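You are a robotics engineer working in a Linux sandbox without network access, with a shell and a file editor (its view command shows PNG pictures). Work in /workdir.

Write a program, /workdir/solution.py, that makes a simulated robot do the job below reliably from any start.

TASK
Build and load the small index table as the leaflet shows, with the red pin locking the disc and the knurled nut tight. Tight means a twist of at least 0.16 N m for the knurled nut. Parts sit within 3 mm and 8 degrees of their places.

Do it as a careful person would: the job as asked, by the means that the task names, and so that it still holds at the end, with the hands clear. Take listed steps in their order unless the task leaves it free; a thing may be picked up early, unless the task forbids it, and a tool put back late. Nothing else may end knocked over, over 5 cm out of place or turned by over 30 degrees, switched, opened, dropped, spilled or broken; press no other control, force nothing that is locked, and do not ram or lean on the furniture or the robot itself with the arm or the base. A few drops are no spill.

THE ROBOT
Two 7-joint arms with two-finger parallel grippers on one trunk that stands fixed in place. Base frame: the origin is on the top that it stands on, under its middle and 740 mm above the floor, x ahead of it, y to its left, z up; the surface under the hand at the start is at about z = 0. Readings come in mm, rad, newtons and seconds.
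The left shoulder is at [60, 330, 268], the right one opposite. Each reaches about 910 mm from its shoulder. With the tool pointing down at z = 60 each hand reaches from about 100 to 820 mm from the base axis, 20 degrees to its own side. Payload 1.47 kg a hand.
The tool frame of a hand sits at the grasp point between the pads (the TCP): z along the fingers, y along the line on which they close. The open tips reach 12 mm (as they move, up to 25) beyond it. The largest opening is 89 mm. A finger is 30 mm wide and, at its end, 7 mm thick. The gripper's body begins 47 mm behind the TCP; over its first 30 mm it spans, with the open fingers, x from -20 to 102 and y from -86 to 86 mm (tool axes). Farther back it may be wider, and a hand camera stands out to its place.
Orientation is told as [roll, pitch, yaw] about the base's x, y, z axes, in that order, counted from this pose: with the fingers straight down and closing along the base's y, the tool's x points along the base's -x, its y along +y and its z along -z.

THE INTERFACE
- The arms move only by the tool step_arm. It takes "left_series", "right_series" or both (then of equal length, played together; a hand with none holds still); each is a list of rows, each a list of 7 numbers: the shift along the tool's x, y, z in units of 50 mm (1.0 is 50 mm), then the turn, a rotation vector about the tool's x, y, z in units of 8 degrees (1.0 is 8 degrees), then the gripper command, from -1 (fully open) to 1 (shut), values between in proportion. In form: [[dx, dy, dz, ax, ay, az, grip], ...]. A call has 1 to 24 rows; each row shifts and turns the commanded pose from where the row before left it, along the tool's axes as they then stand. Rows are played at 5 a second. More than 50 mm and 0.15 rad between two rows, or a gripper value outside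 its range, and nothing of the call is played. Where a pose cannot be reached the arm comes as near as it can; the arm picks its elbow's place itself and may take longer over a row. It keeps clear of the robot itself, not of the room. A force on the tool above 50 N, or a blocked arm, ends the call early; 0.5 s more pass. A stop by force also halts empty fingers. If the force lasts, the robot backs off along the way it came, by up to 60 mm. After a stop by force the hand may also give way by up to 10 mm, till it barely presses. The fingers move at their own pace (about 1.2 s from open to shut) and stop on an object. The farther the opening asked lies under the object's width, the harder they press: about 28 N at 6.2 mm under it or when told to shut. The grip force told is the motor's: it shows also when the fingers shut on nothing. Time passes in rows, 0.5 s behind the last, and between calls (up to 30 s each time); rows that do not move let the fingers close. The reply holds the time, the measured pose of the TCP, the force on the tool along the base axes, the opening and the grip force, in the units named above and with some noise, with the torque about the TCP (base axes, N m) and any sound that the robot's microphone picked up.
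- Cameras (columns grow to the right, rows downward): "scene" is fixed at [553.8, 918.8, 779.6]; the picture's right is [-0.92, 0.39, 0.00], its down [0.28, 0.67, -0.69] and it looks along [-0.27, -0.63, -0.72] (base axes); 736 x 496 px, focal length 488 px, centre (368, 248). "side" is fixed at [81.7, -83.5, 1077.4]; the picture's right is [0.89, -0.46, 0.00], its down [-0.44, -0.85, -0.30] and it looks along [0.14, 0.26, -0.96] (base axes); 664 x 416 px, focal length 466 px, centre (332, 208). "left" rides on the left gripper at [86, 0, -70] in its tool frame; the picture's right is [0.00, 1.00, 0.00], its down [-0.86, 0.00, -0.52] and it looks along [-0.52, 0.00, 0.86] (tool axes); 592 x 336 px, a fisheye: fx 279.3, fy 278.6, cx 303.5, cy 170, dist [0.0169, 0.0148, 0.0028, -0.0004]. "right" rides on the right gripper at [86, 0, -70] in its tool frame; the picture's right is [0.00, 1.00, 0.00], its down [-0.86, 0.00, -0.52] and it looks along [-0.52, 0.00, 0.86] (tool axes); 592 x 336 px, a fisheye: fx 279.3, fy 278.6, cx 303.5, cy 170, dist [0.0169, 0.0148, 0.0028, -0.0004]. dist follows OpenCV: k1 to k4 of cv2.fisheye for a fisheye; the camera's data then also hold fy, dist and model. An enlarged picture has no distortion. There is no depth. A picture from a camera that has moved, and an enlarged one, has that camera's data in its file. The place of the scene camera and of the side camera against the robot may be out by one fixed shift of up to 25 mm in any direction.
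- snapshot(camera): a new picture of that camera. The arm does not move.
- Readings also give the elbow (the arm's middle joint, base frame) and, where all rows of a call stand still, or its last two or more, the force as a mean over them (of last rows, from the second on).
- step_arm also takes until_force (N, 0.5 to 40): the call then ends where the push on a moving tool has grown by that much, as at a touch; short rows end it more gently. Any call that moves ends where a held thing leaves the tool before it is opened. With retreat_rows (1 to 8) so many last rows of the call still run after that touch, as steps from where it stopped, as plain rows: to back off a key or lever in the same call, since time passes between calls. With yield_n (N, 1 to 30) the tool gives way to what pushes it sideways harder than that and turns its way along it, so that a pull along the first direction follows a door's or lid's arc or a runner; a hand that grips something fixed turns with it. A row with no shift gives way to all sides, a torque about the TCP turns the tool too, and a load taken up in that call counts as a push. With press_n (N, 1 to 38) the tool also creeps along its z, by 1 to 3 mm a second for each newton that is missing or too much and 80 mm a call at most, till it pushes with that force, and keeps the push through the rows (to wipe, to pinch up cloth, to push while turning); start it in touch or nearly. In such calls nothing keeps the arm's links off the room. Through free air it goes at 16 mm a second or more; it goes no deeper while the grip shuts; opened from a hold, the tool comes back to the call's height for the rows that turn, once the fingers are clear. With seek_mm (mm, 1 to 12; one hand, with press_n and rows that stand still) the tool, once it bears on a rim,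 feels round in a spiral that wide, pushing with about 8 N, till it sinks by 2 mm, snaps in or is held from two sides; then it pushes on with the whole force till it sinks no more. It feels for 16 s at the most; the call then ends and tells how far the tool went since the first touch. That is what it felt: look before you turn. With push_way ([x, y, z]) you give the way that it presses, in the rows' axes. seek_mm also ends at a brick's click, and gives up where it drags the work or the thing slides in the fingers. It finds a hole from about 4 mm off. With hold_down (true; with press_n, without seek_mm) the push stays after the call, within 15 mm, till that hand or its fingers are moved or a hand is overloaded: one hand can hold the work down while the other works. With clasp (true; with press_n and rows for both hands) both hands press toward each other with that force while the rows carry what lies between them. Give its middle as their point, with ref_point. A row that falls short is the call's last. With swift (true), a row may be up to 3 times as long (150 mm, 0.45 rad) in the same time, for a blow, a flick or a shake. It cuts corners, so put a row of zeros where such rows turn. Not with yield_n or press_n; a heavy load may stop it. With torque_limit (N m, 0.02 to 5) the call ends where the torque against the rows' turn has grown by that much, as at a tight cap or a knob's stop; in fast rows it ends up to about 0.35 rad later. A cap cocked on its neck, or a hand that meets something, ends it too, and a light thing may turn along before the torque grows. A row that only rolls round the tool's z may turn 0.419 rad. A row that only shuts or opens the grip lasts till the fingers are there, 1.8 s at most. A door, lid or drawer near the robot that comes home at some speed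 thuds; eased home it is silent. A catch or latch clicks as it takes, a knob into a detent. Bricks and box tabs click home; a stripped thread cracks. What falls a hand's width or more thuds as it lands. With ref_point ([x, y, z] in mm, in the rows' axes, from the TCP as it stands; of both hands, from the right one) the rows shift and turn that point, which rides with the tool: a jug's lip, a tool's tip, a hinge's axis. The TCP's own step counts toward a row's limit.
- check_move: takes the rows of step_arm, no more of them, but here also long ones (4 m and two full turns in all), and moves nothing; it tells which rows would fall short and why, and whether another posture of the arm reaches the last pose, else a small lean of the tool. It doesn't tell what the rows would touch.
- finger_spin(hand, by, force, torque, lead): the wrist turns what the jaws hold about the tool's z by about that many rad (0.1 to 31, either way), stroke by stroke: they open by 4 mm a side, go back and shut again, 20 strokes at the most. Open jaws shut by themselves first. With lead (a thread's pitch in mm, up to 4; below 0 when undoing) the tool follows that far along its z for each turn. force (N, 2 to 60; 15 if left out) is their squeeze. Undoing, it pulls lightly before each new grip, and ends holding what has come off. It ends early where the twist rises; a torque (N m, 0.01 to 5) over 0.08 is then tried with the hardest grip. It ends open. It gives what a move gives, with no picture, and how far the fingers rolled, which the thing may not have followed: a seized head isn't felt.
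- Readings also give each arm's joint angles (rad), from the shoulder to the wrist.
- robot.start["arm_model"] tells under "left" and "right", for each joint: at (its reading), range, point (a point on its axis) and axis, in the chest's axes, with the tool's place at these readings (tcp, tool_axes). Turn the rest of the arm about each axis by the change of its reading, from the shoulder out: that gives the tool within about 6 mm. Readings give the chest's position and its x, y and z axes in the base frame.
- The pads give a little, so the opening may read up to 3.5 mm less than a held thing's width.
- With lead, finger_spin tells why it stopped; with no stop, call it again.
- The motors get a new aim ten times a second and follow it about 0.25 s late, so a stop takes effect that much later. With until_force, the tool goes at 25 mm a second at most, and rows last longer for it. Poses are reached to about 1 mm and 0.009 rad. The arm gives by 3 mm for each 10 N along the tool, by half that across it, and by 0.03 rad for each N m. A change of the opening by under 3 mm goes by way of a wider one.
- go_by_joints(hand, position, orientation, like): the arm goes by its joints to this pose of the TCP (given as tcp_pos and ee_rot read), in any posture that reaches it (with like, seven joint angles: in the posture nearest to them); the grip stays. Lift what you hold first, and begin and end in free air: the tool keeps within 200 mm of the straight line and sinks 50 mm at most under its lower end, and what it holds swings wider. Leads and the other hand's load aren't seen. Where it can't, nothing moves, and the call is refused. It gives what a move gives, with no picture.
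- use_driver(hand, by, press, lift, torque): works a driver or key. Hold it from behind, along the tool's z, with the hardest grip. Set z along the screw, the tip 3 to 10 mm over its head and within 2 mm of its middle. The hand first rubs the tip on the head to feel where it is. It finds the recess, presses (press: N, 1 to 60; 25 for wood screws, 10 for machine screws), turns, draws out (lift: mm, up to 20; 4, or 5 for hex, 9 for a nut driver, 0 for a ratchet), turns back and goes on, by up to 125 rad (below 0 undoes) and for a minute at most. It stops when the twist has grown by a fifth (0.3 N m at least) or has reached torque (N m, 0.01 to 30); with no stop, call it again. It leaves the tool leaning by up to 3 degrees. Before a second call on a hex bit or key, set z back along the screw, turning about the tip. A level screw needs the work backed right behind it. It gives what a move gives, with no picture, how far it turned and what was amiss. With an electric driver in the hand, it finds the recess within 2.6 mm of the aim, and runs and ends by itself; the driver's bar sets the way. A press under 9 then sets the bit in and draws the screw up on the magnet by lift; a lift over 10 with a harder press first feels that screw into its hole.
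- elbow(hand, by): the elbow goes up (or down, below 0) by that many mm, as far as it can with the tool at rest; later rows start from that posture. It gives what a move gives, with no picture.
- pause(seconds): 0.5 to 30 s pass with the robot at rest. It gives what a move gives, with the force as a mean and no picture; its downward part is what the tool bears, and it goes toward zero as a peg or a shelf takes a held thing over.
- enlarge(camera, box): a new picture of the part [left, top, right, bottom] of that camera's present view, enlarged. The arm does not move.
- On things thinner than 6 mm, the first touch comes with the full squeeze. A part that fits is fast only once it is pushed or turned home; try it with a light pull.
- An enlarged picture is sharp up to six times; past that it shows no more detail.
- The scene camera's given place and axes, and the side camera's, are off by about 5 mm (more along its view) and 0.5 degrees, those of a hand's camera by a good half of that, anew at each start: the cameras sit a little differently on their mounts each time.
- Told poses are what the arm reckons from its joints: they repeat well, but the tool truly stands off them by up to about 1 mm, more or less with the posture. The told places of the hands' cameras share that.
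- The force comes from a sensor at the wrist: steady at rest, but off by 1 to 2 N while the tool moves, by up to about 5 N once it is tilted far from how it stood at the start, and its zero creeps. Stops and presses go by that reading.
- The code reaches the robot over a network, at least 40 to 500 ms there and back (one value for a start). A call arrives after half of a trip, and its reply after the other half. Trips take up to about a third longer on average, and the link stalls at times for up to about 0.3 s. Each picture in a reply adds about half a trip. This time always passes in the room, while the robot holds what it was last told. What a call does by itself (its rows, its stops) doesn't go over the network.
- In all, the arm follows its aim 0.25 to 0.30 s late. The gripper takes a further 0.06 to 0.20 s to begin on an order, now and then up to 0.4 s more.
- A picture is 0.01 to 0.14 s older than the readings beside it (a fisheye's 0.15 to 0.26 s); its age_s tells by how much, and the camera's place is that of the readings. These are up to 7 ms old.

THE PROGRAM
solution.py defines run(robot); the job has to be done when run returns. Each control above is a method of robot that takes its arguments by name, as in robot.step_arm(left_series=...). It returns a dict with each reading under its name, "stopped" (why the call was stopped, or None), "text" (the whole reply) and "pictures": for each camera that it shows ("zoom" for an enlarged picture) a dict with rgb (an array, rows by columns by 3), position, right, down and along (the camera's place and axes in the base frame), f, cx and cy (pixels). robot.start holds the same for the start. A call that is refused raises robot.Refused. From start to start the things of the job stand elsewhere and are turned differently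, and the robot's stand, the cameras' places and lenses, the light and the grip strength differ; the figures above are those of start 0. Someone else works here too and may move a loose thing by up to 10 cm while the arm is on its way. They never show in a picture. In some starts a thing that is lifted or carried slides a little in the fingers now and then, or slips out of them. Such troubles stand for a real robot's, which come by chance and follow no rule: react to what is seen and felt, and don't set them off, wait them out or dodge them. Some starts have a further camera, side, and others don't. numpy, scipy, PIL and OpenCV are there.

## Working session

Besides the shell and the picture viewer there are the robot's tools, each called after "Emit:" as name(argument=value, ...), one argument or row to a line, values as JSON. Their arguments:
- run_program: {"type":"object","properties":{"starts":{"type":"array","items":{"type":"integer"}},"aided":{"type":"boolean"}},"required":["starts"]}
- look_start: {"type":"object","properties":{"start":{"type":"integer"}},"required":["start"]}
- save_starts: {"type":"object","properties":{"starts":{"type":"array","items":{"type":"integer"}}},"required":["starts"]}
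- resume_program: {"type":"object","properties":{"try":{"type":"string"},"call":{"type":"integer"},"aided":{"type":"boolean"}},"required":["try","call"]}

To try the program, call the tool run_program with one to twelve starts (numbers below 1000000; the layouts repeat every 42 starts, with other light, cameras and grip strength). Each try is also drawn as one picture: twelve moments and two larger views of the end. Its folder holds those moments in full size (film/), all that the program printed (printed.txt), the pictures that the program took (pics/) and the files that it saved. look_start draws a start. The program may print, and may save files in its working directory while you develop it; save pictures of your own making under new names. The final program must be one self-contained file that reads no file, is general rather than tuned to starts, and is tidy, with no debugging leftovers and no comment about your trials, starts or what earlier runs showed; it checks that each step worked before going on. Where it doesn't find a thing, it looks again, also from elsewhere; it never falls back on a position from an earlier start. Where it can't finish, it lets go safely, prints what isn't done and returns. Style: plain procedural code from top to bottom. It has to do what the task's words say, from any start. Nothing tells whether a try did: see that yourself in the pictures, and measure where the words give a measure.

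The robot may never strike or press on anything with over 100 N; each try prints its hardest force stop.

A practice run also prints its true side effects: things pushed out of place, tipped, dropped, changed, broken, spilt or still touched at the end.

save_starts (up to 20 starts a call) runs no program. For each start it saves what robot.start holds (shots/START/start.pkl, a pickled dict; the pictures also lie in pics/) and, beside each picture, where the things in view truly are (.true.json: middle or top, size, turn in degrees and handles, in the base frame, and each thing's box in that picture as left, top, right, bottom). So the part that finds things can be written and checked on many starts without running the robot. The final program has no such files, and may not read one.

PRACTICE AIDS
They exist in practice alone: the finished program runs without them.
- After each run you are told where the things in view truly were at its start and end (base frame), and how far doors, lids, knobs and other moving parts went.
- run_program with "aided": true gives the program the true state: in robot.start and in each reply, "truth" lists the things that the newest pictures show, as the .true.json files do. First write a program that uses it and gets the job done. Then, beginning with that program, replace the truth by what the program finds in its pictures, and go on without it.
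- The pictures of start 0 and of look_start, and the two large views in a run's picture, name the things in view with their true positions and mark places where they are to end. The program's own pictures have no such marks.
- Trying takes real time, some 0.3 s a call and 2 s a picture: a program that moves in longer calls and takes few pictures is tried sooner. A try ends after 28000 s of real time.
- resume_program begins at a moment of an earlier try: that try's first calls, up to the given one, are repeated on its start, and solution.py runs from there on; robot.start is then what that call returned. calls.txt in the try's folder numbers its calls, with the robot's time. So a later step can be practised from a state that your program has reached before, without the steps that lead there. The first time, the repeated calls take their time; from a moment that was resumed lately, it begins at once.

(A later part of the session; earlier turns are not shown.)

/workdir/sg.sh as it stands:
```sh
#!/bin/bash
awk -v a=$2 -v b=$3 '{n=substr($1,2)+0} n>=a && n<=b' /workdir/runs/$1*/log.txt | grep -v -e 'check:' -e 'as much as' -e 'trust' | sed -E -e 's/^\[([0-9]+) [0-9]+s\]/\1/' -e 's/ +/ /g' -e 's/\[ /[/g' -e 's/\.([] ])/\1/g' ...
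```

```bash
cd /workdir && wc -l src/*.py && cat src/p7_act.py
```

```text
  110 src/p1_geo.py
  221 src/p2_parts.py
  147 src/p3_see.py
  190 src/p3b_find.py
  155 src/p3c_room.py
  215 src/p4_move.py
  245 src/p5_look.py
  206 src/p6_plan.py
  403 src/p7_act.py
 1892 total


# ------------------------------------------------------------------ handling a part

# For each go at a seat: the push in newtons and the width of the spiral that feels for the way in.
GENTLE_EFFORTS = ((3, 2), (3, 4), (4, 3), (6, 4))
FIRM_EFFORTS = ((6, 3), (9, 4), (9, 4), (12, 5))
# How far the nut stands over its seat when it meets the thread, and the twist in N m that it is tightened to.
THREAD_LENGTH, NUT_TORQUE = 8.4, 0.3


def height_over(job, hand, tool):
    """How high the tool stands over this pose."""
    return told_pose(job.reply, hand)[2, 3] - tool[2, 3]


def sink(job, hand, tool, extra=0.0, step=2.0, force=8.0):
    """Goes straight down to the height of this pose, or until it touches; gives the height left."""
    here = job.aim[hand]
    move(job, hand, [shifted(here, z=tool[2, 3] + extra - here[2, 3])], step, until_force=force)
    return height_over(job, hand, tool)


def rise(job, hand, by, **guard):
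    return move(job, hand, [shifted(job.aim[hand], z=by)], 12, **guard)


def holds(job, plan):
    """Whether the opening of the fingers is that of the planned grip."""
    return abs(job.reply[plan.hand + "_width"] - plan.width + 1.5) < 3.2


def load_of(plan):
    """Points on the held part, in the tool's frame."""
    return carry(plan.held, HULL[plan.thing.kind])


def let_go(job, hand, opening):
    """Opens the fingers and draws them off upward."""
    job.held = None
    set_fingers(job, hand, opening)
    rise(job, hand, 20)


def give_up_on(job, thing):
    """Has the part looked for anew, since it cannot be had where it was thought to be."""
    thing.lost = True
    job.letdowns.append(middle(thing.kind, thing.place))


def take(job, plan):
    """Looks at the part and grips it. False if that is to be planned anew."""
    hand, thing, before = plan.hand, plan.thing, plan.thing.place
    use(job, hand)
    map_room(job)
    job.opening[hand], job.grip[hand] = plan.pick.opening, grip_command(plan.pick.opening)
    view = look_at(job, hand, plan.pick.tool, middle(thing.kind, before), RADIUS[thing.kind] + 14)
    if view is None:
        job.mishaps.append((hand, plan.pick.tool))
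        return False
    place, score = best_fit(view, thing.kind, around(before), [5, 5, 0.5, 0.01, 0.01, 5], screens_for(job, view, thing),
                            pose(middle(thing.kind, before)), 0.9)
    if score < 0.6:
        give_up_on(job, thing)
        return False
    if score < 0.8 and not thing.measured:
        thing.place, thing.fallen = place, True
        return False
    thing.place = shifted(place, z=before[2, 3] - place[2, 3])
    moved = np.linalg.norm(middle(thing.kind, thing.place) - middle(thing.kind, before))
    thing.measured = moved < 5 and angle_between(thing.place, before) < 8
    if not thing.measured:
        return False
    tool = thing.place @ inverse(before) @ plan.pick.tool
    if travel(job, hand, tool) and sink(job, hand, tool, step=2 if thing.fallen else 4, force=6) < 2.5:
        job.opening[hand], job.grip[hand] = plan.width, 1.0
        stand(job, hand, 3)
        if holds(job, plan):
            job.held, plan.origin = thing, tool @ plan.held
            measure_grip(job, plan)
            map_room(job, without=thing)
            return True
    job.mishaps.append((hand, plan.pick.tool))
    thing.measured = False
    let_go(job, hand, plan.pick.opening)
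    return False


def has_slipped(job, plan):
    """Whether the part has left the fingers; it then counts as lost somewhere below them."""
    if job.held and not holds(job, plan):
        thing = plan.thing
        print(f"The {thing.kind} slipped out of the fingers.")
        thing.place = shifted(thing.place, *(middle(thing.kind, job.aim[plan.hand] @ plan.held)
                                             - middle(thing.kind, thing.place))[:2])
        thing.lost = thing.fallen = True
        let_go(job, plan.hand, plan.drop.opening)
    return job.held is None


def put_down(job, plan, target):
    """Sets the held part down; where the arm cannot get there, back where it came from."""
    hand, thing = plan.hand, plan.thing
    for count, target in enumerate((target, target, plan.origin)):
        if count == 1:
            job.mishaps.append((hand, plan.drop.tool))
            park(job, hand, load_of(plan))
        arrived = holds(job, plan) and travel(job, hand, target @ inverse(plan.held), load_of(plan))
        if has_slipped(job, plan):
            return
        if arrived:
            break
    sink(job, hand, target @ inverse(plan.held), 12, step=4, force=6)
    sink(job, hand, target @ inverse(plan.held), -4, step=1, force=4)
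    if not has_slipped(job, plan):
        had_fallen = thing.fallen
        lay(thing, shifted(target, *(told_pose(job.reply, hand) @ plan.held - target)[:2, 3]), 28)
        thing.fallen |= had_fallen
        let_go(job, hand, plan.drop.opening + 4)


def photo_of_load(job, plan):
    kind = plan.thing.kind
    return photo_of(job, plan.hand, [middle(kind, job.aim[plan.hand] @ plan.held)], min(85, RADIUS[kind] + 10))


def measure_grip(job, plan):
    """Finds how the part sits in the fingers that have just shut on it."""
    view = photo_of_load(job, plan)
    between = carry(inverse(view.tool) @ plan.origin, plan.point)
    plan.held = pose(between * [1, 0, 1], plan.held[:3, :3]) @ pose(-plan.point)
    place, score = fit(view, plan.thing.kind, view.tool @ plan.held, [0.5, 1, 0.7, 0.05, 0.05, 1.5],
                       [finger_screen(view.tool, plan.width)], frame=view.tool @ pose(between))
    if score > 0.5:
        plan.held = inverse(view.tool) @ place
    if plan.thing.fallen:
        measure_held(job, view, plan)


def measure_held(job, view, plan):
    """Follows the part if it has slid or swung in the fingers. The wider the swing, the plainer it has to show."""
    kind, expected = plan.thing.kind, view.tool @ plan.held
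    frame = level(*carry(expected, plan.point), heading(view.tool[:3, 1]) - 90)
    screens = screens_for(job, view, plan.thing)
    place, score = fit(view, kind, expected, [0.1, 0.3, 0.2, 0.03, 0.1, 0.3], screens, (0.8, 0.6, 0.5), frame)
    for guess in [shifted(expected, z=-drop) for drop in (0, 3, 6, 9, -3, -6)] + leaning(expected, frame, (8, 16, 25)):
        moved, share = fit(view, kind, guess, [0.5, 0.5, 5, 0.2, 4, 1], screens, frame=frame)
        share -= 0.05 + 0.004 * max(0, angle_between(moved, expected) - 5)
        if share > score:
            place, score = moved, share
        if score > 0.88:
            break
    if score > 0.4:
        plan.held = inverse(view.tool) @ place
    return score


def measure_seat(job, view, step, plan):
    """Finds the part that carries the seat and sets the target by it; False if it is not as it should be."""
    host, seat = job.fitted[step.host], seat_of(job, step)
    screens = screens_for(job, view, host)
    if job.held:
        screens.append((SHAPES[job.held.kind], view.tool @ plan.held))
    guesses = around(host.place, (3, 7))
    if step.kind == "pin":
        guesses += [host.place @ level(0, 0, 0, yaw) for yaw in range(-44, 45, 4)]
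    place, score = best_fit(view, host.kind, guesses, [3, 3, 0.4, 0.01, 0.01, 0.7], screens,
                            level(*seat[:2, 3], seat[2, 3] + step.depth), 0.9)
    found, turned = seat_of(job, step, place), angle_between(place, host.place)
    if score > 0.55 and step.kind == "pin" and turned > 3:
        host.place, host.seat, host.fallen, host.measured = place, None, True, True
        del job.fitted[step.host]
        return False
    if score < 0.5 or apart(found, seat) > (12 if score > 0.8 else 5):
        job.base_in_doubt = True
        return False
    plan.target = found @ inverse(seat) @ min(seats_of(job, step), key=lambda s: angle_between(s, plan.target))
    plan.target[2, 3] = step.seat[2, 3]
    return True


def line_up(job, plan, step):
    """Measures the held part and its seat in one picture and brings the part just over the seat."""
    hand, in_hand = plan.hand, middle(step.kind, plan.held)
    entry = shifted(plan.target, z=step.depth)[:3, 3]
    if step.kind == "disc":
        view = look_at(job, hand, plan.drop.tool, entry, 30, load_of(plan)) and photo_of_load(job, plan)
    else:
        view = look_at(job, hand, plan.drop.tool, entry, max(28, RADIUS[step.kind]), load_of(plan), [in_hand])
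    if view is None or not holds(job, plan):
        return False
    measure_held(job, view, plan)
    if step.kind == "pin":
        view = photo_of(job, hand, [entry], 130)
    if step.kind != "disc" and not measure_seat(job, view, step, plan):
        return False
    tool = plan.target @ inverse(plan.held)
    return travel(job, hand, tool, load_of(plan)) and sink(job, hand, tool, step.depth + 7, step=4) < step.depth + 10


def press_home(job, plan, push, spiral):
    """Lowers the held part into its seat, feeling for the way in wherever it catches."""
    hand, kind, last = plan.hand, plan.thing.kind, np.inf
    goal = shifted(plan.target, z=THREAD_LENGTH * (kind == "nut"))
    while holds(job, plan):
        left = sink(job, hand, goal @ inverse(plan.held), -2, step=0.7 if kind in DELICATE else 1.6, force=push)
        if last < np.inf or left > 2.6:
            measure_held(job, photo_of_load(job, plan), plan)
            left = height_over(job, hand, goal @ inverse(plan.held))
        if left < 2.6:
            return holds(job, plan)
        if left > last - 1.5 or abs(lean(job.aim[hand] @ plan.held)) > 7 or not holds(job, plan):
            break
        last = left
        stand(job, hand, press_n=push, seek_mm=spiral, push_way=(-job.aim[hand][2, :3]).tolist())
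    return False


def tighten(job, plan):
    """Spins the nut down its thread; True once it is tight."""
    for _ in range(6):
        job.reply = job.robot.finger_spin(hand=plan.hand, by=25, force=15, torque=NUT_TORQUE, lead=1.25)
        job.aim[plan.hand] = told_pose(job.reply, plan.hand)
        if job.reply["stopped"]:
            return "twist" in job.reply["stopped"]
    return False


def insert(job, plan, step, entered):
    """Brings the held part into its seat and lets go of it there. True if it is then to be looked for in the seat."""
    hand, thing = plan.hand, plan.thing
    plan.felt = False
    for effort, (push, spiral) in enumerate(GENTLE_EFFORTS if step.kind in DELICATE else FIRM_EFFORTS):
        if entered and step.kind in SYMMETRY:
            place = level(*(job.aim[hand] @ plan.held)[:3, 3], heading(plan.target[:3, 0]))
            move(job, hand, [place @ inverse(plan.held)], until_force=15)
        if not entered and not line_up(job, plan, step):
            break
        home = press_home(job, plan, push, spiral)
        if not holds(job, plan):
            break
        left = height_over(job, hand, plan.target @ inverse(plan.held))
        if home or effort == 3 and step.kind != "nut" and left < step.depth - 5:
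            plan.felt = home and (step.kind != "nut" or tighten(job, plan))
            thing.place = plan.target
            let_go(job, hand, plan.drop.opening)
            return True
        rise(job, hand, max(5, step.depth + 15 - left))
        entered = False
    if has_slipped(job, plan):
        return np.linalg.norm((thing.place - plan.target)[:2, 3]) < 12
    job.mishaps.append((hand, plan.drop.tool))
    put_down(job, plan, plan.origin)
    return False


def is_home(thing, target, step):
    """Whether the part lies in the target's place, level and as deep as it should."""
    error = middle(step.kind, thing.place) - middle(step.kind, target)
    askew = angle_between(thing.place, target) if step.kind in SYMMETRY else lean(thing.place)
    return np.hypot(*error[:2]) < 4.5 and error[2] < min(4.5, 0.6 * step.depth) and askew < 6


def is_seated(job, plan, step):
    """Looks whether the part sits where it belongs, and in doubt looks again from more sides."""
    thing, centre = plan.thing, middle(step.kind, plan.target)
    radius = max(RADIUS[step.kind] + 8, 65 * thing.lost)
    thing.place, thing.fallen, thing.lost = plan.target, True, True
    map_room(job)
    view = look_at(job, plan.hand, plan.drop.tool, centre, radius)
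    if view is None:
        return False
    guesses = [shifted(plan.target, z=up) for up in np.arange(0, min(step.depth, 50) + 2, 4)]
    place, score = best_fit(view, step.kind, guesses, [1.5, 1.5, 2, 1.5, 1.5, 3], screens_for(job, view, thing),
                            pose(centre), 0.85)
    if score < 0.62:
        return False
    lay(thing, place)
    if score < 0.93 or not is_home(thing, plan.target, step):
        thing.lost = not size_up(job, thing, [place, plan.target])
    return not thing.lost and is_home(thing, plan.target, step)


def note_fitted(job, step, thing):
    """Ticks the step off and books the part at its seat."""
    thing.place, thing.seat = seat_of(job, step), step.seat
    job.fitted[step.name] = thing
    job.letdowns.clear()
    print("Fitted:", step.name)


def loose_parts(job, step):
    """The parts that may serve for this step, the most urgent first; looks for any that are lost."""
    loose = [t for t in job.things if t.kind == step.kind and t.seat is None]
    if not loose:
        loose.append(new_thing(step.kind, job.fitted["base"].place @ LAID[step.kind], lost=True))
    for thing in [t for t in loose if t.fallen and not t.lost and not t.measured]:
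        map_room(job)
        thing.lost = not size_up(job, thing, [thing.place])
    for thing in [t for t in loose if t.lost]:
        job.things = [t for t in job.things if t is not thing]
        if look_again(job, thing):
            job.things.append(thing)
    return sorted((t for t in loose if not t.lost),
                  key=lambda t: (not t.fallen, -t.relays, apart(t.place, seat_of(job, step))))


def attempt(job, step):
    """One go at a step of the leaflet; False if no part for it is to be found."""
    if abs(job.reply[job.hand + "_joint angles"][2]) > 1.2:
        park(job, job.hand)
    if job.base_in_doubt:
        find_base_again(job)
    loose, seat = loose_parts(job, step), seat_of(job, step)
    plan = next(filter(None, (choose_plan(job, thing, step) for thing in loose)), None)
    if plan is None:
        for thing in loose[:1]:
            give_up_on(job, thing)
        return bool(loose)
    entered = is_entered(plan.thing, step, seat)
    if step.kind == "disc" and not plan.relay and not entered:
        map_room(job)
        view = look_at(job, plan.hand, plan.drop.tool, carry(seat, (15, -15, 0)), 85)
        if view is None:
            job.mishaps.append((plan.hand, plan.drop.tool))
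        if view is None or not measure_seat(job, view, step, plan):
            return True
    if not take(job, plan):
        return True
    if not entered and not rise(job, plan.hand, 14, until_force=20) and not has_slipped(job, plan):
        job.mishaps.append((plan.hand, plan.pick.tool))
        put_down(job, plan, plan.origin)
    elif plan.relay and job.held:
        plan.thing.relays += 1
        put_down(job, plan, plan.target)
    elif job.held and insert(job, plan, step, entered) and is_seated(job, plan, step) and plan.felt:
        note_fitted(job, step, plan.thing)
    return True


# ------------------------------------------------------------------ the job

def new_job(robot):
    """All that the program knows and keeps track of."""
    job = SimpleNamespace(
        robot=robot, reply=robot.start, hand=HANDS[0], held=None, things=[], fitted={}, mishaps=[], letdowns=[],
        base_in_doubt=False, aim={h: told_pose(robot.start, h) for h in HANDS}, grip={h: -1.0 for h in HANDS},
        opening={h: FULL_OPEN for h in HANDS}, mount={h: MOUNT for h in HANDS}, strangers=np.zeros(MAP_SIZE, np.int16))
    map_room(job)
    return job


def prepare(job):
    """Looks over the bench, sets up the cameras and finds the base."""
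    for hand in HANDS:
        park_by_joints(job, hand)
    for shift in (0, 60, -60):
        views = list(survey(job, shift))
        take_stock(job, views)
        if any(t.kind == "base" for t in job.things):
            break
    for hand in HANDS:
        calibrate(job, hand)
    take_stock(job, views)
    for base in [t for t in job.things if t.kind == "base"]:
        base.seat, job.fitted["base"] = np.eye(4), base


def steps_left(job):
    return [step for step in STEPS if step.name not in job.fitted]


def build(job):
    """Works through the leaflet in its order, trying each step again as often as is reasonable."""
    tries = collections.Counter()
    while "base" in job.fitted and steps_left(job):
        step = steps_left(job)[0]
        if tries[step.name] > 20:
            return
        tries[step.name] += 1 if attempt(job, step) else 8


def clear_hands(job):
    """Sets down what is still held and takes both arms away from the work."""
    if job.held:
        sink(job, job.hand, level(0, 0, 20), force=4)
        let_go(job, job.hand, job.opening[job.hand] + 11)
    map_room(job)
    for hand in HANDS:
        park(job, hand)


def run(robot):
    """Does the job, takes the hands away and tells what is left undone."""
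    job = new_job(robot)
    try:
        prepare(job)
        build(job)
    except Exception as trouble:
        print("Stopped early:", trouble)
    clear_hands(job)
    left = [step.name for step in steps_left(job)]
    print("Not done: " + ", ".join(left) if left else "The index table is built and loaded.")
```

```bash
cd /workdir && cat runs/032_start226/printed.txt | tail -30; ls runs/032_start226 | head -5; grep -n -E 'Fitted|INJ' runs/032_start226/log.txt | cut -c1-140 | tail -24
```

```text
done 18 tries 52 real 4998
calls.txt
film
film.png
log.txt
noplan789.pkl
28:[110 255s] PRINT Fitted: thrust bearing
57:[154 319s] PRINT Fitted: lock bush
64:[168 343s] INJECTED drop spacer [221.  43. 141.] base [284.  21.]
88:[214 432s] PRINT Fitted: spindle spacer
100:[243 495s] PRINT Fitted: index disc
115:[280 556s] INJECTED drop pin [220. -19. 160.] base [284.  21.]
138:[332 677s] PRINT Fitted: red pin
144:[350 712s] INJECTED drop cover [294. 113. 128.] base [284.  21.]
165:[390 782s] PRINT Fitted: hub cover
179:[423 842s] INJECTED drop nut [256.  33. 144.] base [284.  21.]
240:[536 1207s] PRINT Fitted: knurled nut
246:[555 1250s] INJECTED drop nest [258. -66. 177.] base [284.  21.]
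282:[636 1434s] PRINT Fitted: nest block 1
293:[658 1470s] PRINT Fitted: nest block 2
310:[693 1537s] PRINT Fitted: nest block 3
321:[715 1573s] PRINT Fitted: nest block 4
328:[730 1594s] INJECTED drop piece [338. -86. 185.] base [284.  21.]
371:[811 1773s] PRINT Fitted: test piece 1
383:[832 1818s] PRINT Fitted: test piece 2
400:[859 1873s] PRINT Fitted: test piece 3
680:[1437 3183s] PRINT Fitted: test piece 4
692:[1459 3232s] PRINT Fitted: sensor arm
699:[1474 3257s] INJECTED drop sensor [266. -41. 210.] base [284.  21.]
759:[1589 3505s] PRINT Fitted: sensor
```

```bash
cd /workdir && cat src/p5_look.py src/p6_plan.py
```

```text
# ------------------------------------------------------------------ looking round

def overhead(point, height, yaw, tilt=20):
    """The tool's pose that has its camera this high over the point."""
    axes = tool_axes(yaw, tilt)
    return pose(np.array([point[0], point[1], height]) - axes @ MOUNT[:3, 3], axes)


def survey(job, shift=0.0):
    """Yields pictures of the whole bench from above."""
    for hand, stations in (("right", (-470, -215)), ("left", (790, 540, 290, 40))):
        for y, left in itertools.product(stations, (112, 275)):
            station = overhead((340 - abs(shift) / 2, y + shift), 500, -90 * SIDE[hand])
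            if job.hand != hand or apart(job.aim[hand], station) > 40:
                use(job, hand)
                open_wide(job, hand)
                travel(job, hand, station)
            yield photo(job, hand, (left, 0, left + 220, 220))


def new_thing(kind, place, lost=False):
    """A part on the bench. It counts as fallen while it does not lie there the way that parts are laid out."""
    return SimpleNamespace(kind=kind, place=place, seat=None, relays=0, lost=lost, fallen=False, measured=False)


def is_level(thing):
    """Whether the thing stands upright or lies the way it was laid out."""
    return min(lean(thing.place), abs(lean(thing.place) - lean(LAID[thing.kind]))) < 0.1


def lay(thing, place, tolerance=7):
    """Notes where a thing lies, making it level where it is all but level."""
    kind = thing.kind
    if kind in TWO_SIDED and lean(place) > 135:
        place = place @ pose(2 * MIDDLE[kind], turn(x=180))
    thing.place, thing.lost, thing.fallen, thing.measured = place, False, True, False
    for rest in (UPRIGHT, LAID[kind]):
        if abs(lean(place) - lean(rest)) < tolerance:
            centre, flat = middle(kind, place), level(0, 0, 0, heading(place[:3, :3] @ rest[0, :3])) @ rest
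            thing.fallen = bool(centre[2] > middle(kind, flat)[2] + 5)
            thing.place = shifted(flat, *(centre - middle(kind, flat)) * [1, 1, thing.fallen])


def take_stock(job, views):
    """Lists the things that the survey shows and maps everything else on the bench."""
    for view in views:
        view.camera = view.tool @ job.mount[view.hand]
    found = best_guesses([entry for view in views for entry in detect(view, COUNT)])
    job.things = [new_thing(kind, place) for _, kind, place in found]
    job.strangers = map_strangers(views, job.things)
    map_room(job)


def viewpoints(job, hand, point, heights_and_wrists):
    """Goes to each pose over the point that the arm can reach, and yields there."""
    bearing = heading(point - SHOULDER[hand])
    for height, wrist, tilt, aside in heights_and_wrists:
        tool = overhead(point, height, bearing + wrist, tilt)
        tool = tool @ pose(((tilt - 20) * height / 160, aside, 0))
        if (reach_cost(hand, tool) < 2.5 and headroom(job, hand, tool, FULL_OPEN) < 60
                and reachable(job, hand, tool, FULL_OPEN, 0) and travel(job, hand, tool)):
            yield


def calibrate(job, hand):
    """Finds how the hand's camera truly sits, from several views of the largest thing in easy reach."""
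    radii = [np.linalg.norm(t.place[:2, 3] - SHOULDER[hand][:2]) for t in job.things]
    near = [(RADIUS[t.kind] - max(0, r - 560) - max(0, 220 - r), k) for k, (t, r) in enumerate(zip(job.things, radii))
            if r < 720 and RADIUS[t.kind] > 20]
    if not near:
        return
    thing, views = job.things[max(near)[1]], []
    low, centre = max(170, 2.1 * RADIUS[thing.kind]), middle(thing.kind, thing.place) * [1, 1, 0]
    plan = [(low, 65, 0, 0), (low + 60, 115, 15, 70), (low, 160, 0, 0), (low + 60, 205, 15, -70), (low, 250, 0, 0),
            (low, 295, 0, 0)]
    for _ in viewpoints(job, hand, centre, plan):
        views.append(photo_of(job, hand, [centre], RADIUS[thing.kind] + 12))
    seen = [on_bench(view, thing.kind, thing.place, (9, 7, 5, 4, 3, 2, 1.5)) for view in views]
    views = [view for view, (_, score) in zip(views, seen) if score > 0.5]
    if len(views) < 2:
        return
    spread = np.r_[3, 3, 3, 0.4, 0.4, 0.4, 10, 10, 0.1, 0.01, 0.01, 3, [0.5, 0.5, 0.5, 0.1, 0.1, 0.1] * len(views)]
    total, start = np.zeros(len(spread)), thing.place
    starts = [place for place, score in seen if score > 0.5]
    for k, span in enumerate((1.5, 2, 1.5, 1.2, 1.0, 0.8, 0.8)):
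        job.mount[hand] = MOUNT @ pose(total[:3], turn(*total[3:6]))
        thing.place = twisted(pose(centre), total[6:12]) @ start
        rows, offsets = [], []
        for n, view in enumerate(views):
            own = slice(12 + 6 * n, 18 + 6 * n)
            view.camera = view.tool @ pose(total[own][:3], turn(*total[own][3:])) @ job.mount[hand]
            matched = thing.place if k else starts[n]
            points, offset, ways, contrast = match_edges(view, thing.kind, matched,
                                                         [finger_screen(view.tool, FULL_OPEN)], span)
            offset = offset + ((points - carry(thing.place @ inverse(matched), points)) * ways).sum(1)
            block = np.zeros((len(points), len(spread)))
            block[:, :6], block[:, own] = -twist_rows(points, ways, view.camera), -twist_rows(points, ways, view.tool)
            block[:, 6:12] = twist_rows(points, ways, pose(centre))
            rows.append(block[contrast > 1.5])
            offsets.append(offset[contrast > 1.5])
        total += robust_step(np.vstack(rows), np.concatenate(offsets), spread, total, span)
    job.mount[hand] = MOUNT @ pose(total[:3], turn(*total[3:6]))


def stations_over(job, point, height, asides=(0,)):
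    """Brings a hand's camera over the point from one side after another, and yields that hand."""
    for hand in sorted(HANDS, key=lambda h: abs(np.linalg.norm(point[:2] - SHOULDER[h][:2]) - 380)):
        open_wide(job, hand)
        ways = [(height, wrist, 20, aside) for wrist in (180, 90, 270, 135, 225, 50, 310) for aside in asides]
        for _ in viewpoints(job, hand, point, ways):
            yield hand


def views_over(job, thing, count):
    """Yields wide pictures of the place where the thing was."""
    stations = stations_over(job, middle(thing.kind, thing.place), 480 if RADIUS[thing.kind] > 60 else 360)
    return (photo(job, hand, (188, 0, 418, 230)) for hand in itertools.islice(stations, count))


def pose_in_views(looks, kind, guesses):
    """The pose that best suits several pictures: one of the guesses or the first turned over, maybe leaning."""
    (view, screens), *also = looks
    best, over = guesses[0], guesses[0] @ pose(2 * MIDDLE[kind] * [0, 1, 1], turn(x=180))
    guesses = [shifted(place, z=up) for place in [*guesses[:4], over] for up in (0, -6, 6)]
    for _ in range(2):
        frames = [level(*middle(kind, best), heading(best[:3, 0]) + yaw) for yaw in (0, 90)]
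        guesses += [place for frame in frames for place in leaning(best, frame, (14, 28))]
        best = any_way_up(view, kind, guesses, screens, (5, 4, 3, 2, 1.5, 1.2, 1.0), also)[0][0]
        guesses = [best]
    return best


def size_up(job, thing, guesses):
    """Fixes how a thing lies by close pictures from three sides; False if they do not show it there."""
    kind, centre = thing.kind, middle(thing.kind, guesses[0])
    stations = stations_over(job, centre, centre[2] + 130 + 1.6 * RADIUS[kind], (75, -75))
    views = [photo_of(job, hand, [centre], RADIUS[kind] + 18) for hand in itertools.islice(stations, 3)]
    if not views:
        return False
    looks = [(view, screens_for(job, view, thing)) for view in views]
    best = pose_in_views(looks, kind, guesses)
    others = [t for t in job.things if t is not thing]
    scores = [trust(v, kind, *fit(v, kind, best, [1, 1, 0.3, 0.3, 0.3, 1], s, (1.5, 1, 0.7, 0.5)), s, others,
                    colour_masks(v)[COLOUR[kind]]) for v, s in looks]
    if np.mean(sorted(scores)[-2:]) < 0.79 or carry(best, HULL[kind])[:, 2].min() < -4:
        return False
    lay(thing, best, 5)
    thing.measured = True
    return True


def worth_a_look(job, point):
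    """Whether the spot is within the robot's station and has not led astray twice already."""
    near = point[1] > -700 and any(np.linalg.norm((point - SHOULDER[hand])[:2]) < 690 for hand in HANDS)
    return near and sum(np.linalg.norm((point - spot)[:2]) < 25 for spot in job.letdowns) < 2


def above_bench(view, kind, place):
    """The pose drawn toward the camera until the part is no longer sunk in the bench."""
    sunk, ray = -carry(place, HULL[kind])[:, 2].min(), view.camera[:3, 3] - middle(kind, place)
    return shifted(place, *ray * max(0, sunk) / ray[2])


def sightings(job, view, thing):
    """The spots of the view where the thing may lie, the surest first, each with its likely poses there."""
    kind, found = thing.kind, []
    laid = [] if thing.fallen and kind != "disc" else best_guesses(detect(view, [kind]), 2)
    for guesses in [[place] for _, _, place in laid] + detect_fallen(view, kind, job.things, job.strangers):
        if not worth_a_look(job, middle(kind, guesses[0])):
            continue
        zoom = photo_of(job, view.hand, [middle(kind, guesses[0])], RADIUS[kind] + 12)
        screens = screens_for(job, zoom, thing)
        fits = any_way_up(zoom, kind, guesses, screens)
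        score = trust(zoom, kind, *fits[0], screens, job.things, colour_masks(zoom)[COLOUR[kind]])
        found.append((score, [above_bench(zoom, kind, place) for place, _ in fits]))
    return [guesses for score, guesses in sorted(found, key=lambda entry: -entry[0]) if score > 0.75]


def look_again(job, thing):
    """Looks for a thing that is off the list, round where it was and then all over the bench; True if it is found."""
    fallen = thing.fallen
    map_room(job)
    for view in itertools.chain(views_over(job, thing, 3), survey(job, 60), survey(job, -60)):
        if any(size_up(job, thing, guesses) for guesses in sightings(job, view, thing)):
            if not fallen and not thing.fallen:
                clear_strangers(job, middle(thing.kind, thing.place), RADIUS[thing.kind])
            return True
    job.letdowns.clear()
    return False


def find_base_again(job):
    """Looks for the base anew, and takes what is fitted on it along."""
    base, job.base_in_doubt = job.fitted["base"], False
    for view in views_over(job, base, 2):
        places = [place for score, _, place in best_guesses(detect(view, ["base"])) if score > 0.7]
        if places:
            change = places[0] @ inverse(base.place)
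            for thing in job.fitted.values():
                thing.place = change @ thing.place
            return


def look_at(job, hand, tool, point, radius, load=None, also=()):
    """Hovers near this pose of the tool, backing off so that the camera looks steeply on the point."""
    ahead = turn(z=polar(hand, tool)[[1, 3]].sum()) @ [-1, 0, 0]
    lens = tool[:3, :3] @ MOUNT[:3, 3]
    tool = shifted(tool, z=max(0, point[2] + max(95, 2.2 * radius) - tool[2, 3] - lens[2]))
    for back in (50, 25, 0):
        there = shifted(tool, *-ahead * np.clip(lens @ ahead - 36, 0, back))
        there = shifted(there, z=headroom(job, hand, there, job.opening[hand], load))
        in_sight = MOUNT[0, 3] - carry(inverse(there), point)[0] > 0.8 * radius
        if back and in_sight and reach_cost(hand, there) < 4 and reachable(job, hand, there, job.opening[hand], 0):
            break
    if not travel(job, hand, there, load):
        return None
    return photo_of(job, hand, [point, *(carry(job.aim[hand], p) for p in also)], radius)


def screens_for(job, view, thing):
    """What may hide the thing in this view: the fingers and the things round it."""
    near = [t for t in job.things if t is not thing and t is not job.held
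            and np.linalg.norm((middle(t.kind, t.place) - view.camera[:3, 3])[:2]) < 260]
    return [finger_screen(view.tool, job.opening[view.hand])] + [(SHAPES[t.kind], t.place) for t in near]


def best_fit(view, kind, places, spread, screens, frame, enough):
    """Fits from one first guess after another, until a fit is good enough."""
    best = places[0], 0.0
    for place in places:
        best = max(best, fit(view, kind, place, spread, screens, frame=frame), key=lambda result: result[1])
        if best[1] > enough:
            break
    return best


def around(place, steps=(4, 8)):
    """The pose and rings of further guesses round it."""
    return [place] + [shifted(place, r * np.cos(t), r * np.sin(t)) for r in steps for t in np.arange(6) * np.pi / 3]


def leaning(place, frame, angles):
    """The pose swung by each of the angles, both ways, about the frame's y axis."""
    return [twisted(frame, [0, 0, 0, 0, sign * angle, 0]) @ place for angle in angles for sign in (-1, 1)]


# ------------------------------------------------------------------ choosing a grasp

# The leans of the tool that are tried at each grasp.
TILTS = (0, -12, 12, -22, 22, -32, 32, 45)


def finger_places(thing, spec):
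    """The leans, shifts aside and heights at which the finger tips may be set round the thing."""
    if not is_level(thing):
        return itertools.product(TILTS + (58, 68, 76), {*spec.slides, -14, 14}, (2, 6, 11, 17, 24))
    lows = spec.lows if lean(thing.place) < 1 else (2,)
    if thing.fallen and lows:
        return itertools.product(TILTS + (58,), {*spec.slides, -14, 14}, {*lows, 2, 5, 8, lows[0] + 4})
    return itertools.product(TILTS, spec.slides, lows)


def between_fingers(points, tips):
    """Those of the points that the fingers sweep as they shut, in the frame of the finger tips."""
    local = (points - tips[:3, 3]) @ tips[:3, :3]
    return local[(abs(local[:, 0]) < 16) & (abs(local[:, 1]) < 52) & (local[:, 2] < 1)]


def grasps(thing, skews=(0,)):
    """The ways to grip the thing as it lies, each with a cost for how little it bears or how much it leans.

    The pads may meet the part askew, or while it leans on them: they turn it square between them as they shut."""
    untouched, found = carry(thing.place, HULL[thing.kind]), []
    for spec, own, skew in [(spec, own, skew) for spec in GRIPS[thing.kind] for own in spec.frames for skew in skews]:
        centre, line = (thing.place @ own)[:3, 3], (thing.place @ own)[:3, 1]
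        if abs(line[2]) > (0.45 if thing.fallen else 0.15) or skew and len(spec.frames) > 1 and lean(thing.place) < 1:
            continue
        square = twisted(pose(centre), [0, 0, 0, *np.degrees(line[2]) * np.cross([0, 0, 1], line)])
        place = twisted(pose(centre), [0, 0, 0, 0, 0, skew]) @ square @ thing.place
        face, hull = carry(place @ own, spec.face), carry(place, HULL[thing.kind])
        floor = face[:, 2].min() - 8 if thing.kind == "disc" else untouched[:, 2].min()
        for flip, (tilt, slide, low) in itertools.product((-90, 90), finger_places(thing, spec)):
            axes = tool_axes(heading(line) + skew + flip, tilt)
            aside = np.r_[axes[:2, 0], 0] / np.hypot(*axes[:2, 0])
            tips = pose(np.r_[centre[:2], floor + low + 15 * abs(axes[2, 0])] + slide * aside, axes)
            local = (face - tips[:3, 3]) @ axes
            inside = np.minimum(15 - abs(local[:, 0]), np.where(local[:, 2] > -35, -local[:, 2], 0))
            touched = face[inside > 0.4]
            if inside.max() < 3.5 or np.ptp(touched, axis=0).max() < 3:
                continue
            play = abs(between_fingers(untouched, tips)[:, 1]).max(initial=0) * 2 - spec.width
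            body = between_fingers(hull, tips)
            if (abs(body[:, 1]) > spec.width / 2 + 1.2).any() or (body[:, 2] < -60).any() or spec.width + play > 75:
                continue
            bite = min(inside.max(), np.ptp(touched, axis=0).max())
            cost = (spec.cost + abs(slide) / 12 + 0.4 * max(0, 6 - bite) + 0.15 * max(0, 10 - bite) + 6 * abs(line[2])
                    + abs(skew) / 8 + abs(tilt) / (15 if lean(thing.place) < 1 else 60))
            tool = tips @ pose((0, 0, -finger_reach(spec.width)))
            found.append(SimpleNamespace(tool=tool, width=spec.width, gap=spec.gap, play=max(0, int(play)), cost=cost,
                                         held=inverse(tool) @ place, point=carry(inverse(place), touched.mean(0))))
    return found


def laying_grasps(thing, choices, goals):
    """Those of the grasps by which the part can be laid on the bench at one of these leans, each with that pose."""
    tilts = np.arange(-38, 78, 2)
    tools = np.array([tool_axes(0, tilt) for tilt in tilts])
    found = []
    for grasp, goal in itertools.product(choices, goals):
        axes = tools @ grasp.held[:3, :3]
        off = abs(np.degrees(np.arccos(np.clip(axes[:, 2, 2], -1, 1))) - goal)
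        costs = np.where(off < RIGHTS_ITSELF.get(thing.kind, 25), off / 4 + abs(tilts) / 60, np.inf)
        rest = lying(thing.kind, axes[costs.argmin()])
        tips = carry(rest @ inverse(grasp.held), [(x, 0, finger_reach(grasp.width)) for x in (-15, 15)])
        fall = max(0.0, 1 - tips[:, 2].min())
        if costs.min() < np.inf and fall < 4:
            cost = grasp.cost + costs.min() + fall
            found.append(SimpleNamespace(**{**vars(grasp), "cost": cost, "rest": shifted(rest, z=fall)}))
    return found


def seat_of(job, step, host_place=None):
    """The step's seat in the room, going by where the part that carries it stands."""
    host = job.fitted[step.host]
    seat = (host.place if host_place is None else host_place) @ inverse(host.seat) @ step.seat
    return level(*seat[:3, 3], heading(seat[:3, 0]))


def seats_of(job, step):
    """The poses in which the part may go into its seat."""
    return [seat_of(job, step) @ level(0, 0, 0, yaw) for yaw in range(0, 360, SYMMETRY.get(step.kind, 15))]


def spare_spots(job, thing, taker):
    """Free places on the bench that the taker's hand reaches, as frames turned all ways, with their costs."""
    room = ndimage.distance_transform_edt(job.heights[::4, ::4, 1] <= 0) * 4
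    spots = []
    for x, y in itertools.product(range(130, 520, 15), range(-560, 800, 15)):
        free = sample(room, (np.array([x, y]) - MAP_CORNER) / 4) - RADIUS[thing.kind]
        radii = {h: np.hypot(x - SHOULDER[h][0], y - SHOULDER[h][1]) for h in HANDS}
        if free > 14 and 220 < radii[taker] < 660:
            way = np.linalg.norm([x, y] - thing.place[:2, 3])
            spots.append((max(0, 55 - free) / 10 + abs(radii[taker] - 400) / 200 + way / 400, x, y, radii))
    chosen = set()
    for giver in HANDS:
        mine = []
        for cost, x, y, radii in sorted(spots, key=lambda s: s[0] + max(0, abs(s[3][giver] - 400) - 140) / 40):
            if len(mine) < 4 and 220 < radii[giver] < 680 and all(np.hypot(x - u, y - v) > 50 for _, u, v in mine):
                mine.append((cost, x, y))
        chosen.update(mine)
    return [(level(x, y, 0, yaw), cost) for cost, x, y in sorted(chosen) for yaw in range(0, 360, 30)]


def stop_cost(job, hand, tool, opening):
    """What speaks against opening or shutting the fingers in this pose."""
    cost = reach_cost(hand, tool)
    if cost == np.inf:
        return cost
    mishaps = sum(h == hand and alike(tool, t, 25, 20) for h, t in job.mishaps)
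    return cost + crowding(job, hand, tool, opening) + 3 * mishaps


def cheapest(job, thing, choices, targets, limit=np.inf, anywhere=False, hope=0.0):
    """The cheapest plan that takes the thing by one of the grasps to one of that grasp's targets.

    With anywhere, the thing may lie wherever it suits. Hope is what a target is expected to cost at the least."""
    stops, verdicts, queue, order = {}, [], [], itertools.count()

    def stop(hand, tool, opening):
        key = (hand, opening, *np.round(tool[:3].ravel() * 20 + 0.013).astype(int))
        if key not in stops:
            stops[key] = SimpleNamespace(tool=tool, opening=opening, cost=stop_cost(job, hand, tool, opening))
        return stops[key]

    def in_reach(hand, there):
        known = [ok for h, tool, ok in verdicts if h == hand and alike(tool, there.tool, 1 if ok else 6, 5)]
        if not known:
            known.append(len(verdicts) < 150 and reachable(job, hand, there.tool, there.opening))
            verdicts.append((hand, there.tool, known[0]))
        return known[0]

    def consider(price, **plan):
        if price < limit:
            heapq.heappush(queue, (price, next(order), plan))

    for grasp, hand in itertools.product(choices, HANDS):
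        for play, extra in ((11, 0), (5, 4))[:1 + thing.fallen]:
            consider(2 * grasp.cost + 0.4 * (hand != job.hand) + extra + hope, hand=hand, grasp=grasp, play=play)
    while queue:
        price, _, plan = heapq.heappop(queue)
        hand, grasp = plan["hand"], plan["grasp"]
        if "pick" not in plan:
            pick = stop(hand, grasp.tool, grasp.width + grasp.play + plan["play"])
            consider(price + (0 if anywhere else pick.cost), pick=pick, **plan)
        elif "drop" not in plan:
            for target, extra in targets(grasp):
                drop = stop(hand, target @ inverse(grasp.held), grasp.width + 2 * grasp.gap)
                consider(price - hope + drop.cost + extra, drop=drop, target=target, relay=extra > 0, **plan)
        elif (anywhere or in_reach(hand, plan["pick"])) and in_reach(hand, plan["drop"]):
            return SimpleNamespace(thing=thing, price=price, width=grasp.width, point=grasp.point, held=grasp.held,
                                   **plan)
    return None


def righting_plan(job, thing, seat):
    """A plan that lays a part on a spare spot: the right way up, else on its side, else as it lies."""
    spots = spare_spots(job, thing, min(HANDS, key=lambda hand: apart(pose(SHOULDER[hand]), seat)))
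    right = [0, 180] if thing.kind in TWO_SIDED else [90] if thing.kind in ("pin", "sensor") else [0]
    for skews in ((0,), (-16, 16), (-32, 32)):
        choices = grasps(thing, skews)
        for goals in (right, [90], [lean(thing.place)]):
            plan = cheapest(job, thing, laying_grasps(thing, choices, goals),
                            lambda grasp: [(spot @ grasp.rest, cost) for spot, cost in spots], hope=5)
            if plan:
                return plan
    return None


def is_entered(thing, step, seat):
    """Whether the part already stands in its seat, if not all the way."""
    error = thing.place[:3, 3] - seat[:3, 3]
    return lean(thing.place) < 1 and np.hypot(*error[:2]) < 4.5 and -4 < error[2] < step.depth - 2.5


def seating_plan(job, thing, step):
    """The best way to bring the thing to its seat, directly or by way of a spot where it is easier to grip."""
    seats, choices = [(place, 0) for place in seats_of(job, step)], grasps(thing)
    fitting = [g for g in choices if step.kind != "nut" or abs(g.held[2, 2]) > 0.999 and np.hypot(*g.held[:2, 3]) < 1]
    if is_entered(thing, step, seat_of(job, step)):
        nearest = min(seats, key=lambda entry: angle_between(entry[0], thing.place))
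        return cheapest(job, thing, fitting, lambda _: [nearest])
    direct = cheapest(job, thing, fitting, lambda _: seats)
    limit = np.inf if direct is None else direct.price - 5
    if thing.relays > 5 or not is_level(thing):
        return direct
    then = cheapest(job, thing, fitting, lambda _: seats, limit, anywhere=True)
    if then is None:
        return direct
    places = [(spot @ lying(step.kind, thing.place[:3, :3]), cost) for spot, cost in spare_spots(job, thing, then.hand)]
    places = [(p, cost + stop_cost(job, then.hand, p @ inverse(then.held), then.width + 11)) for p, cost in places]
    return cheapest(job, thing, choices, lambda _: places, limit - then.price + 3, hope=2) or direct


def choose_plan(job, thing, step):
    """The next move for a part. One that has fallen over is set up first, but for the sensor, which hardly stands."""
    map_room(job, without=thing)
    plan = seating_plan(job, thing, step) if is_level(thing) or thing.kind == "sensor" else None
    if plan or is_entered(thing, step, seat_of(job, step)):
        return plan
    return righting_plan(job, thing, seat_of(job, step))
```

```bash
cd /workdir && W=150 ./sg.sh 032_start226 715 900 | grep -v -e 'find_closely' -e ' rows' | head -90
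```

```text
715 is_seated v111 nest 0.98 [-0.61 -0.2 0.42] [-0.4 -0.37 -0.19]
715 PRINT Fitted: nest block 4
715 == 12 test piece 1
717 plan piece [410 -137 11] right relay=False w=12 pick [400 29 192 0] c=0.0 drop [389 54 221 0] c=0.0 price=0.0 held=[-0 34.9]
721 take v112 piece 0.98 [0.42 -1.61 0.07] [-0 0 -0.55]
723 sink to 0 left -0.9 xy [0.07 0.39] F [0.8 1 0.5]
725 grip [-0.19 0.01 -1.35] [-0 -0 0.03] w 12.0
729 stop: None [1 1.1 0.3] w 21.2 heard: thud
730 INJECTED drop piece [338 -86 185] base [284 21]
730 PRINT The piece slipped out of the fingers.
732 FAIL insert
732 == 12 test piece 1
735 wide v113 ['[285.5 -16.2 70.2] lean 164', '[335.4 37.4 80 ] lean 48', '[375.5 -240 5.2] lean 115', '[336.1 29.9 76.6] lean 161']
736 sightings v114 piece 1.00 [285.1 -15.4 67.5] lean 165
737 sightings v115 piece 0.89 [335.1 38.9 84.6] lean 19
738 sightings v116 piece 0.86 [376 -241.3 2 ] lean 113
739 sightings v117 piece 0.82 [336 30.8 74.6] lean 160
748 pose_in_views v120 piece 0.97 [284.7 -14.9 56.8] lean 178
750 plan piece [285 -15 57] lean 178 right relay=True w=25.4 pick [388 55 72 12] c=20.0 drop [386 28 62 16] c=0.0 price=32.9 held=[0.6 22.7] to [400 -
753 take v121 piece 1.00 [0.73 0.7 0.16] [0 0 -0.13]
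756 sink to 0 left 1.1 xy [-0.14 -0.13] F [0.8 0.5 1.3]
759 FAIL take
759 == 12 test piece 1
768 pose_in_views v124 piece 0.97 [285.7 -15.1 56.8] lean 176
770 plan piece [286 -15 57] lean 176 right relay=True w=25.4 pick [390 56 253 -22] c=4.0 drop [379 26 64 -20] c=0.0 price=18.6 held=[-0.1 25 ] to [400
774 take v125 piece 0.94 [-0.81 2.17 0.08] [-0 -0 1.23]
777 sink to 0 left 1.7 xy [0.04 -0.19] F [0.8 0.6 0.1]
780 FAIL take
780 == 12 test piece 1
789 pose_in_views v128 piece 0.96 [287.8 -15.4 56.1] lean 176
789 plan piece [288 -15 56] lean 176 NONE
791 plan piece [410 123 11] right relay=False w=12 pick [572 52 246 0] c=0.0 drop [389 54 221 -0] c=0.0 price=0.0 held=[0 34.9]
795 take v129 piece 0.99 [0.43 -1.46 0.13] [-0 0 1.64]
797 sink to 0 left -0.2 xy [0.04 -0.06] F [0.9 0.7 0.4]
799 grip [-0.34 0.42 -1.08] [0 -0 -0.12] w 12.0
803 held v130 1.00 [-0.03 0.15 -0.1 ] [0 -0 0.03] w 12.0
803 measure_seat v130 nest 0.94 [-0.44 -0.09 -0.06] [0 0 1.63]
805 sink to 13 left 13.5 xy [-0.09 -0.14] F [1.2 0.7 -0.1]
806 sink to -2 left -0.6 xy [0.51 -0.34] F [1.4 -0.3 2.8]
811 is_seated v131 piece 0.97 [-0.86 0.87 1.23] [-0.06 1.36 0.19]
811 PRINT Fitted: test piece 1
811 == 13 test piece 2
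811 plan piece [288 -15 56] lean 176 NONE
813 plan piece [520 -254 11] right relay=False w=12 pick [466 9 283 0] c=0.0 drop [468 53 132 -0] c=0.0 price=0.0 held=[0 34.9]
816 take v132 piece 0.99 [0.56 -1.37 0.2 ] [-0 0 -0.38]
818 sink to 0 left -0.5 xy [-0.12 -0.08] F [1.1 0.9 0.6]
820 grip [-0.15 0.46 -1.16] [0 0 -0.24] w 12.0
824 held v133 1.00 [-0.02 0.21 -0.04] [0 -0 0.03] w 12.0
824 measure_seat v133 nest 1.00 [-2.59 1 0.25] [0 0 1.47]
826 sink to 13 left 13.7 xy [-0.08 0.18] F [1 0.8 -0.2]
827 sink to -2 left 0.3 xy [0.62 0.88] F [0.1 0.2 4.2]
832 is_seated v134 piece 0.99 [0.51 1.55 1.09] [-0.18 0.25 -0.85]
832 PRINT Fitted: test piece 2
832 == 14 test piece 3
832 plan piece [288 -15 56] lean 176 NONE
835 plan piece [195 -282 11] right relay=False w=16 pick [149 23 232 -22] c=1.6 drop [484 62 123 -22] c=0.0 price=5.1 held=[5.9 39.4]
838 take v135 piece 1.00 [1.14 -2.21 0.21] [0 0 -0.16]
840 sink to 0 left 0.4 xy [0.09 -0.47] F [1.1 0.6 0.7]
842 grip [0.15 0.3 -0.14] [0 0 -0.29] w 16.0
847 held v136 0.93 [-0.16 0.01 0.06] [-0.02 -0.37 -0.06] w 16.0
847 measure_seat v136 nest 0.99 [-3.52 -0.69 0.57] [-0 0 1.19]
849 sink to 13 left 13.2 xy [0.39 -0.41] F [1.1 0.8 0.3]
850 sink to -2 left 6.6 xy [0.89 0.19] F [1.3 0.2 2.1]
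851 held v137 0.97 [0.01 -0.02 0.02] [0 0 0] w 16.0
852 step_arm it sank and bears again, or is held from two sides | since the first touch: [-1.5, -1.2, -6.2] [282.8, 96.9, 98.8]
853 sink to -2 left -0.6 xy [-0.21 -0.39] F [0.7 0.5 6.1]
854 held v138 0.98 [0.01 -0.01 0.01] [0 0 0.01] w 16.0
859 is_seated v139 piece 0.98 [1.36 -0.38 1.91] [0.73 -0.36 -0.5 ]
859 PRINT Fitted: test piece 3
859 == 15 test piece 4
859 plan piece [288 -15 56] lean 176 NONE
859 == 15 test piece 4
862 wide v140 ['[224.9 33.3 70.5] lean 166', '[337.6 39.3 80.1] lean 167', '[288.9 -98.8 12.1] lean 139', '[298.3 -7.5 75.3] lean 163']
863 sightings v141 piece 0.99 [224.6 33.4 68.6] lean 167
864 sightings v142 piece 0.98 [336.1 45.3 72.6] lean 2
865 sightings v143 piece 0.95 [288 -88.7 11.7] lean 164
866 sightings v144 piece 0.92 [299.2 -10.9 73.2] lean 176
875 pose_in_views v147 piece 0.97 [225.5 34.3 57.6] lean 170
880 plan piece [226 34 58] lean 170 left relay=True w=19.4 pick [325 -59 138 45] c=22.3 drop [414 -27 117 -38] c=0.0 price=37.9 held=[-2.9 28.1] to [4
884 take v148 piece 0.98 [1.33 3.91 0.03] [0 0 0.11]
887 sink to 0 left 0.7 xy [-0.18 0.26] F [-0.4 -0.3 2.9]
890 FAIL take
890 == 15 test piece 4
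```

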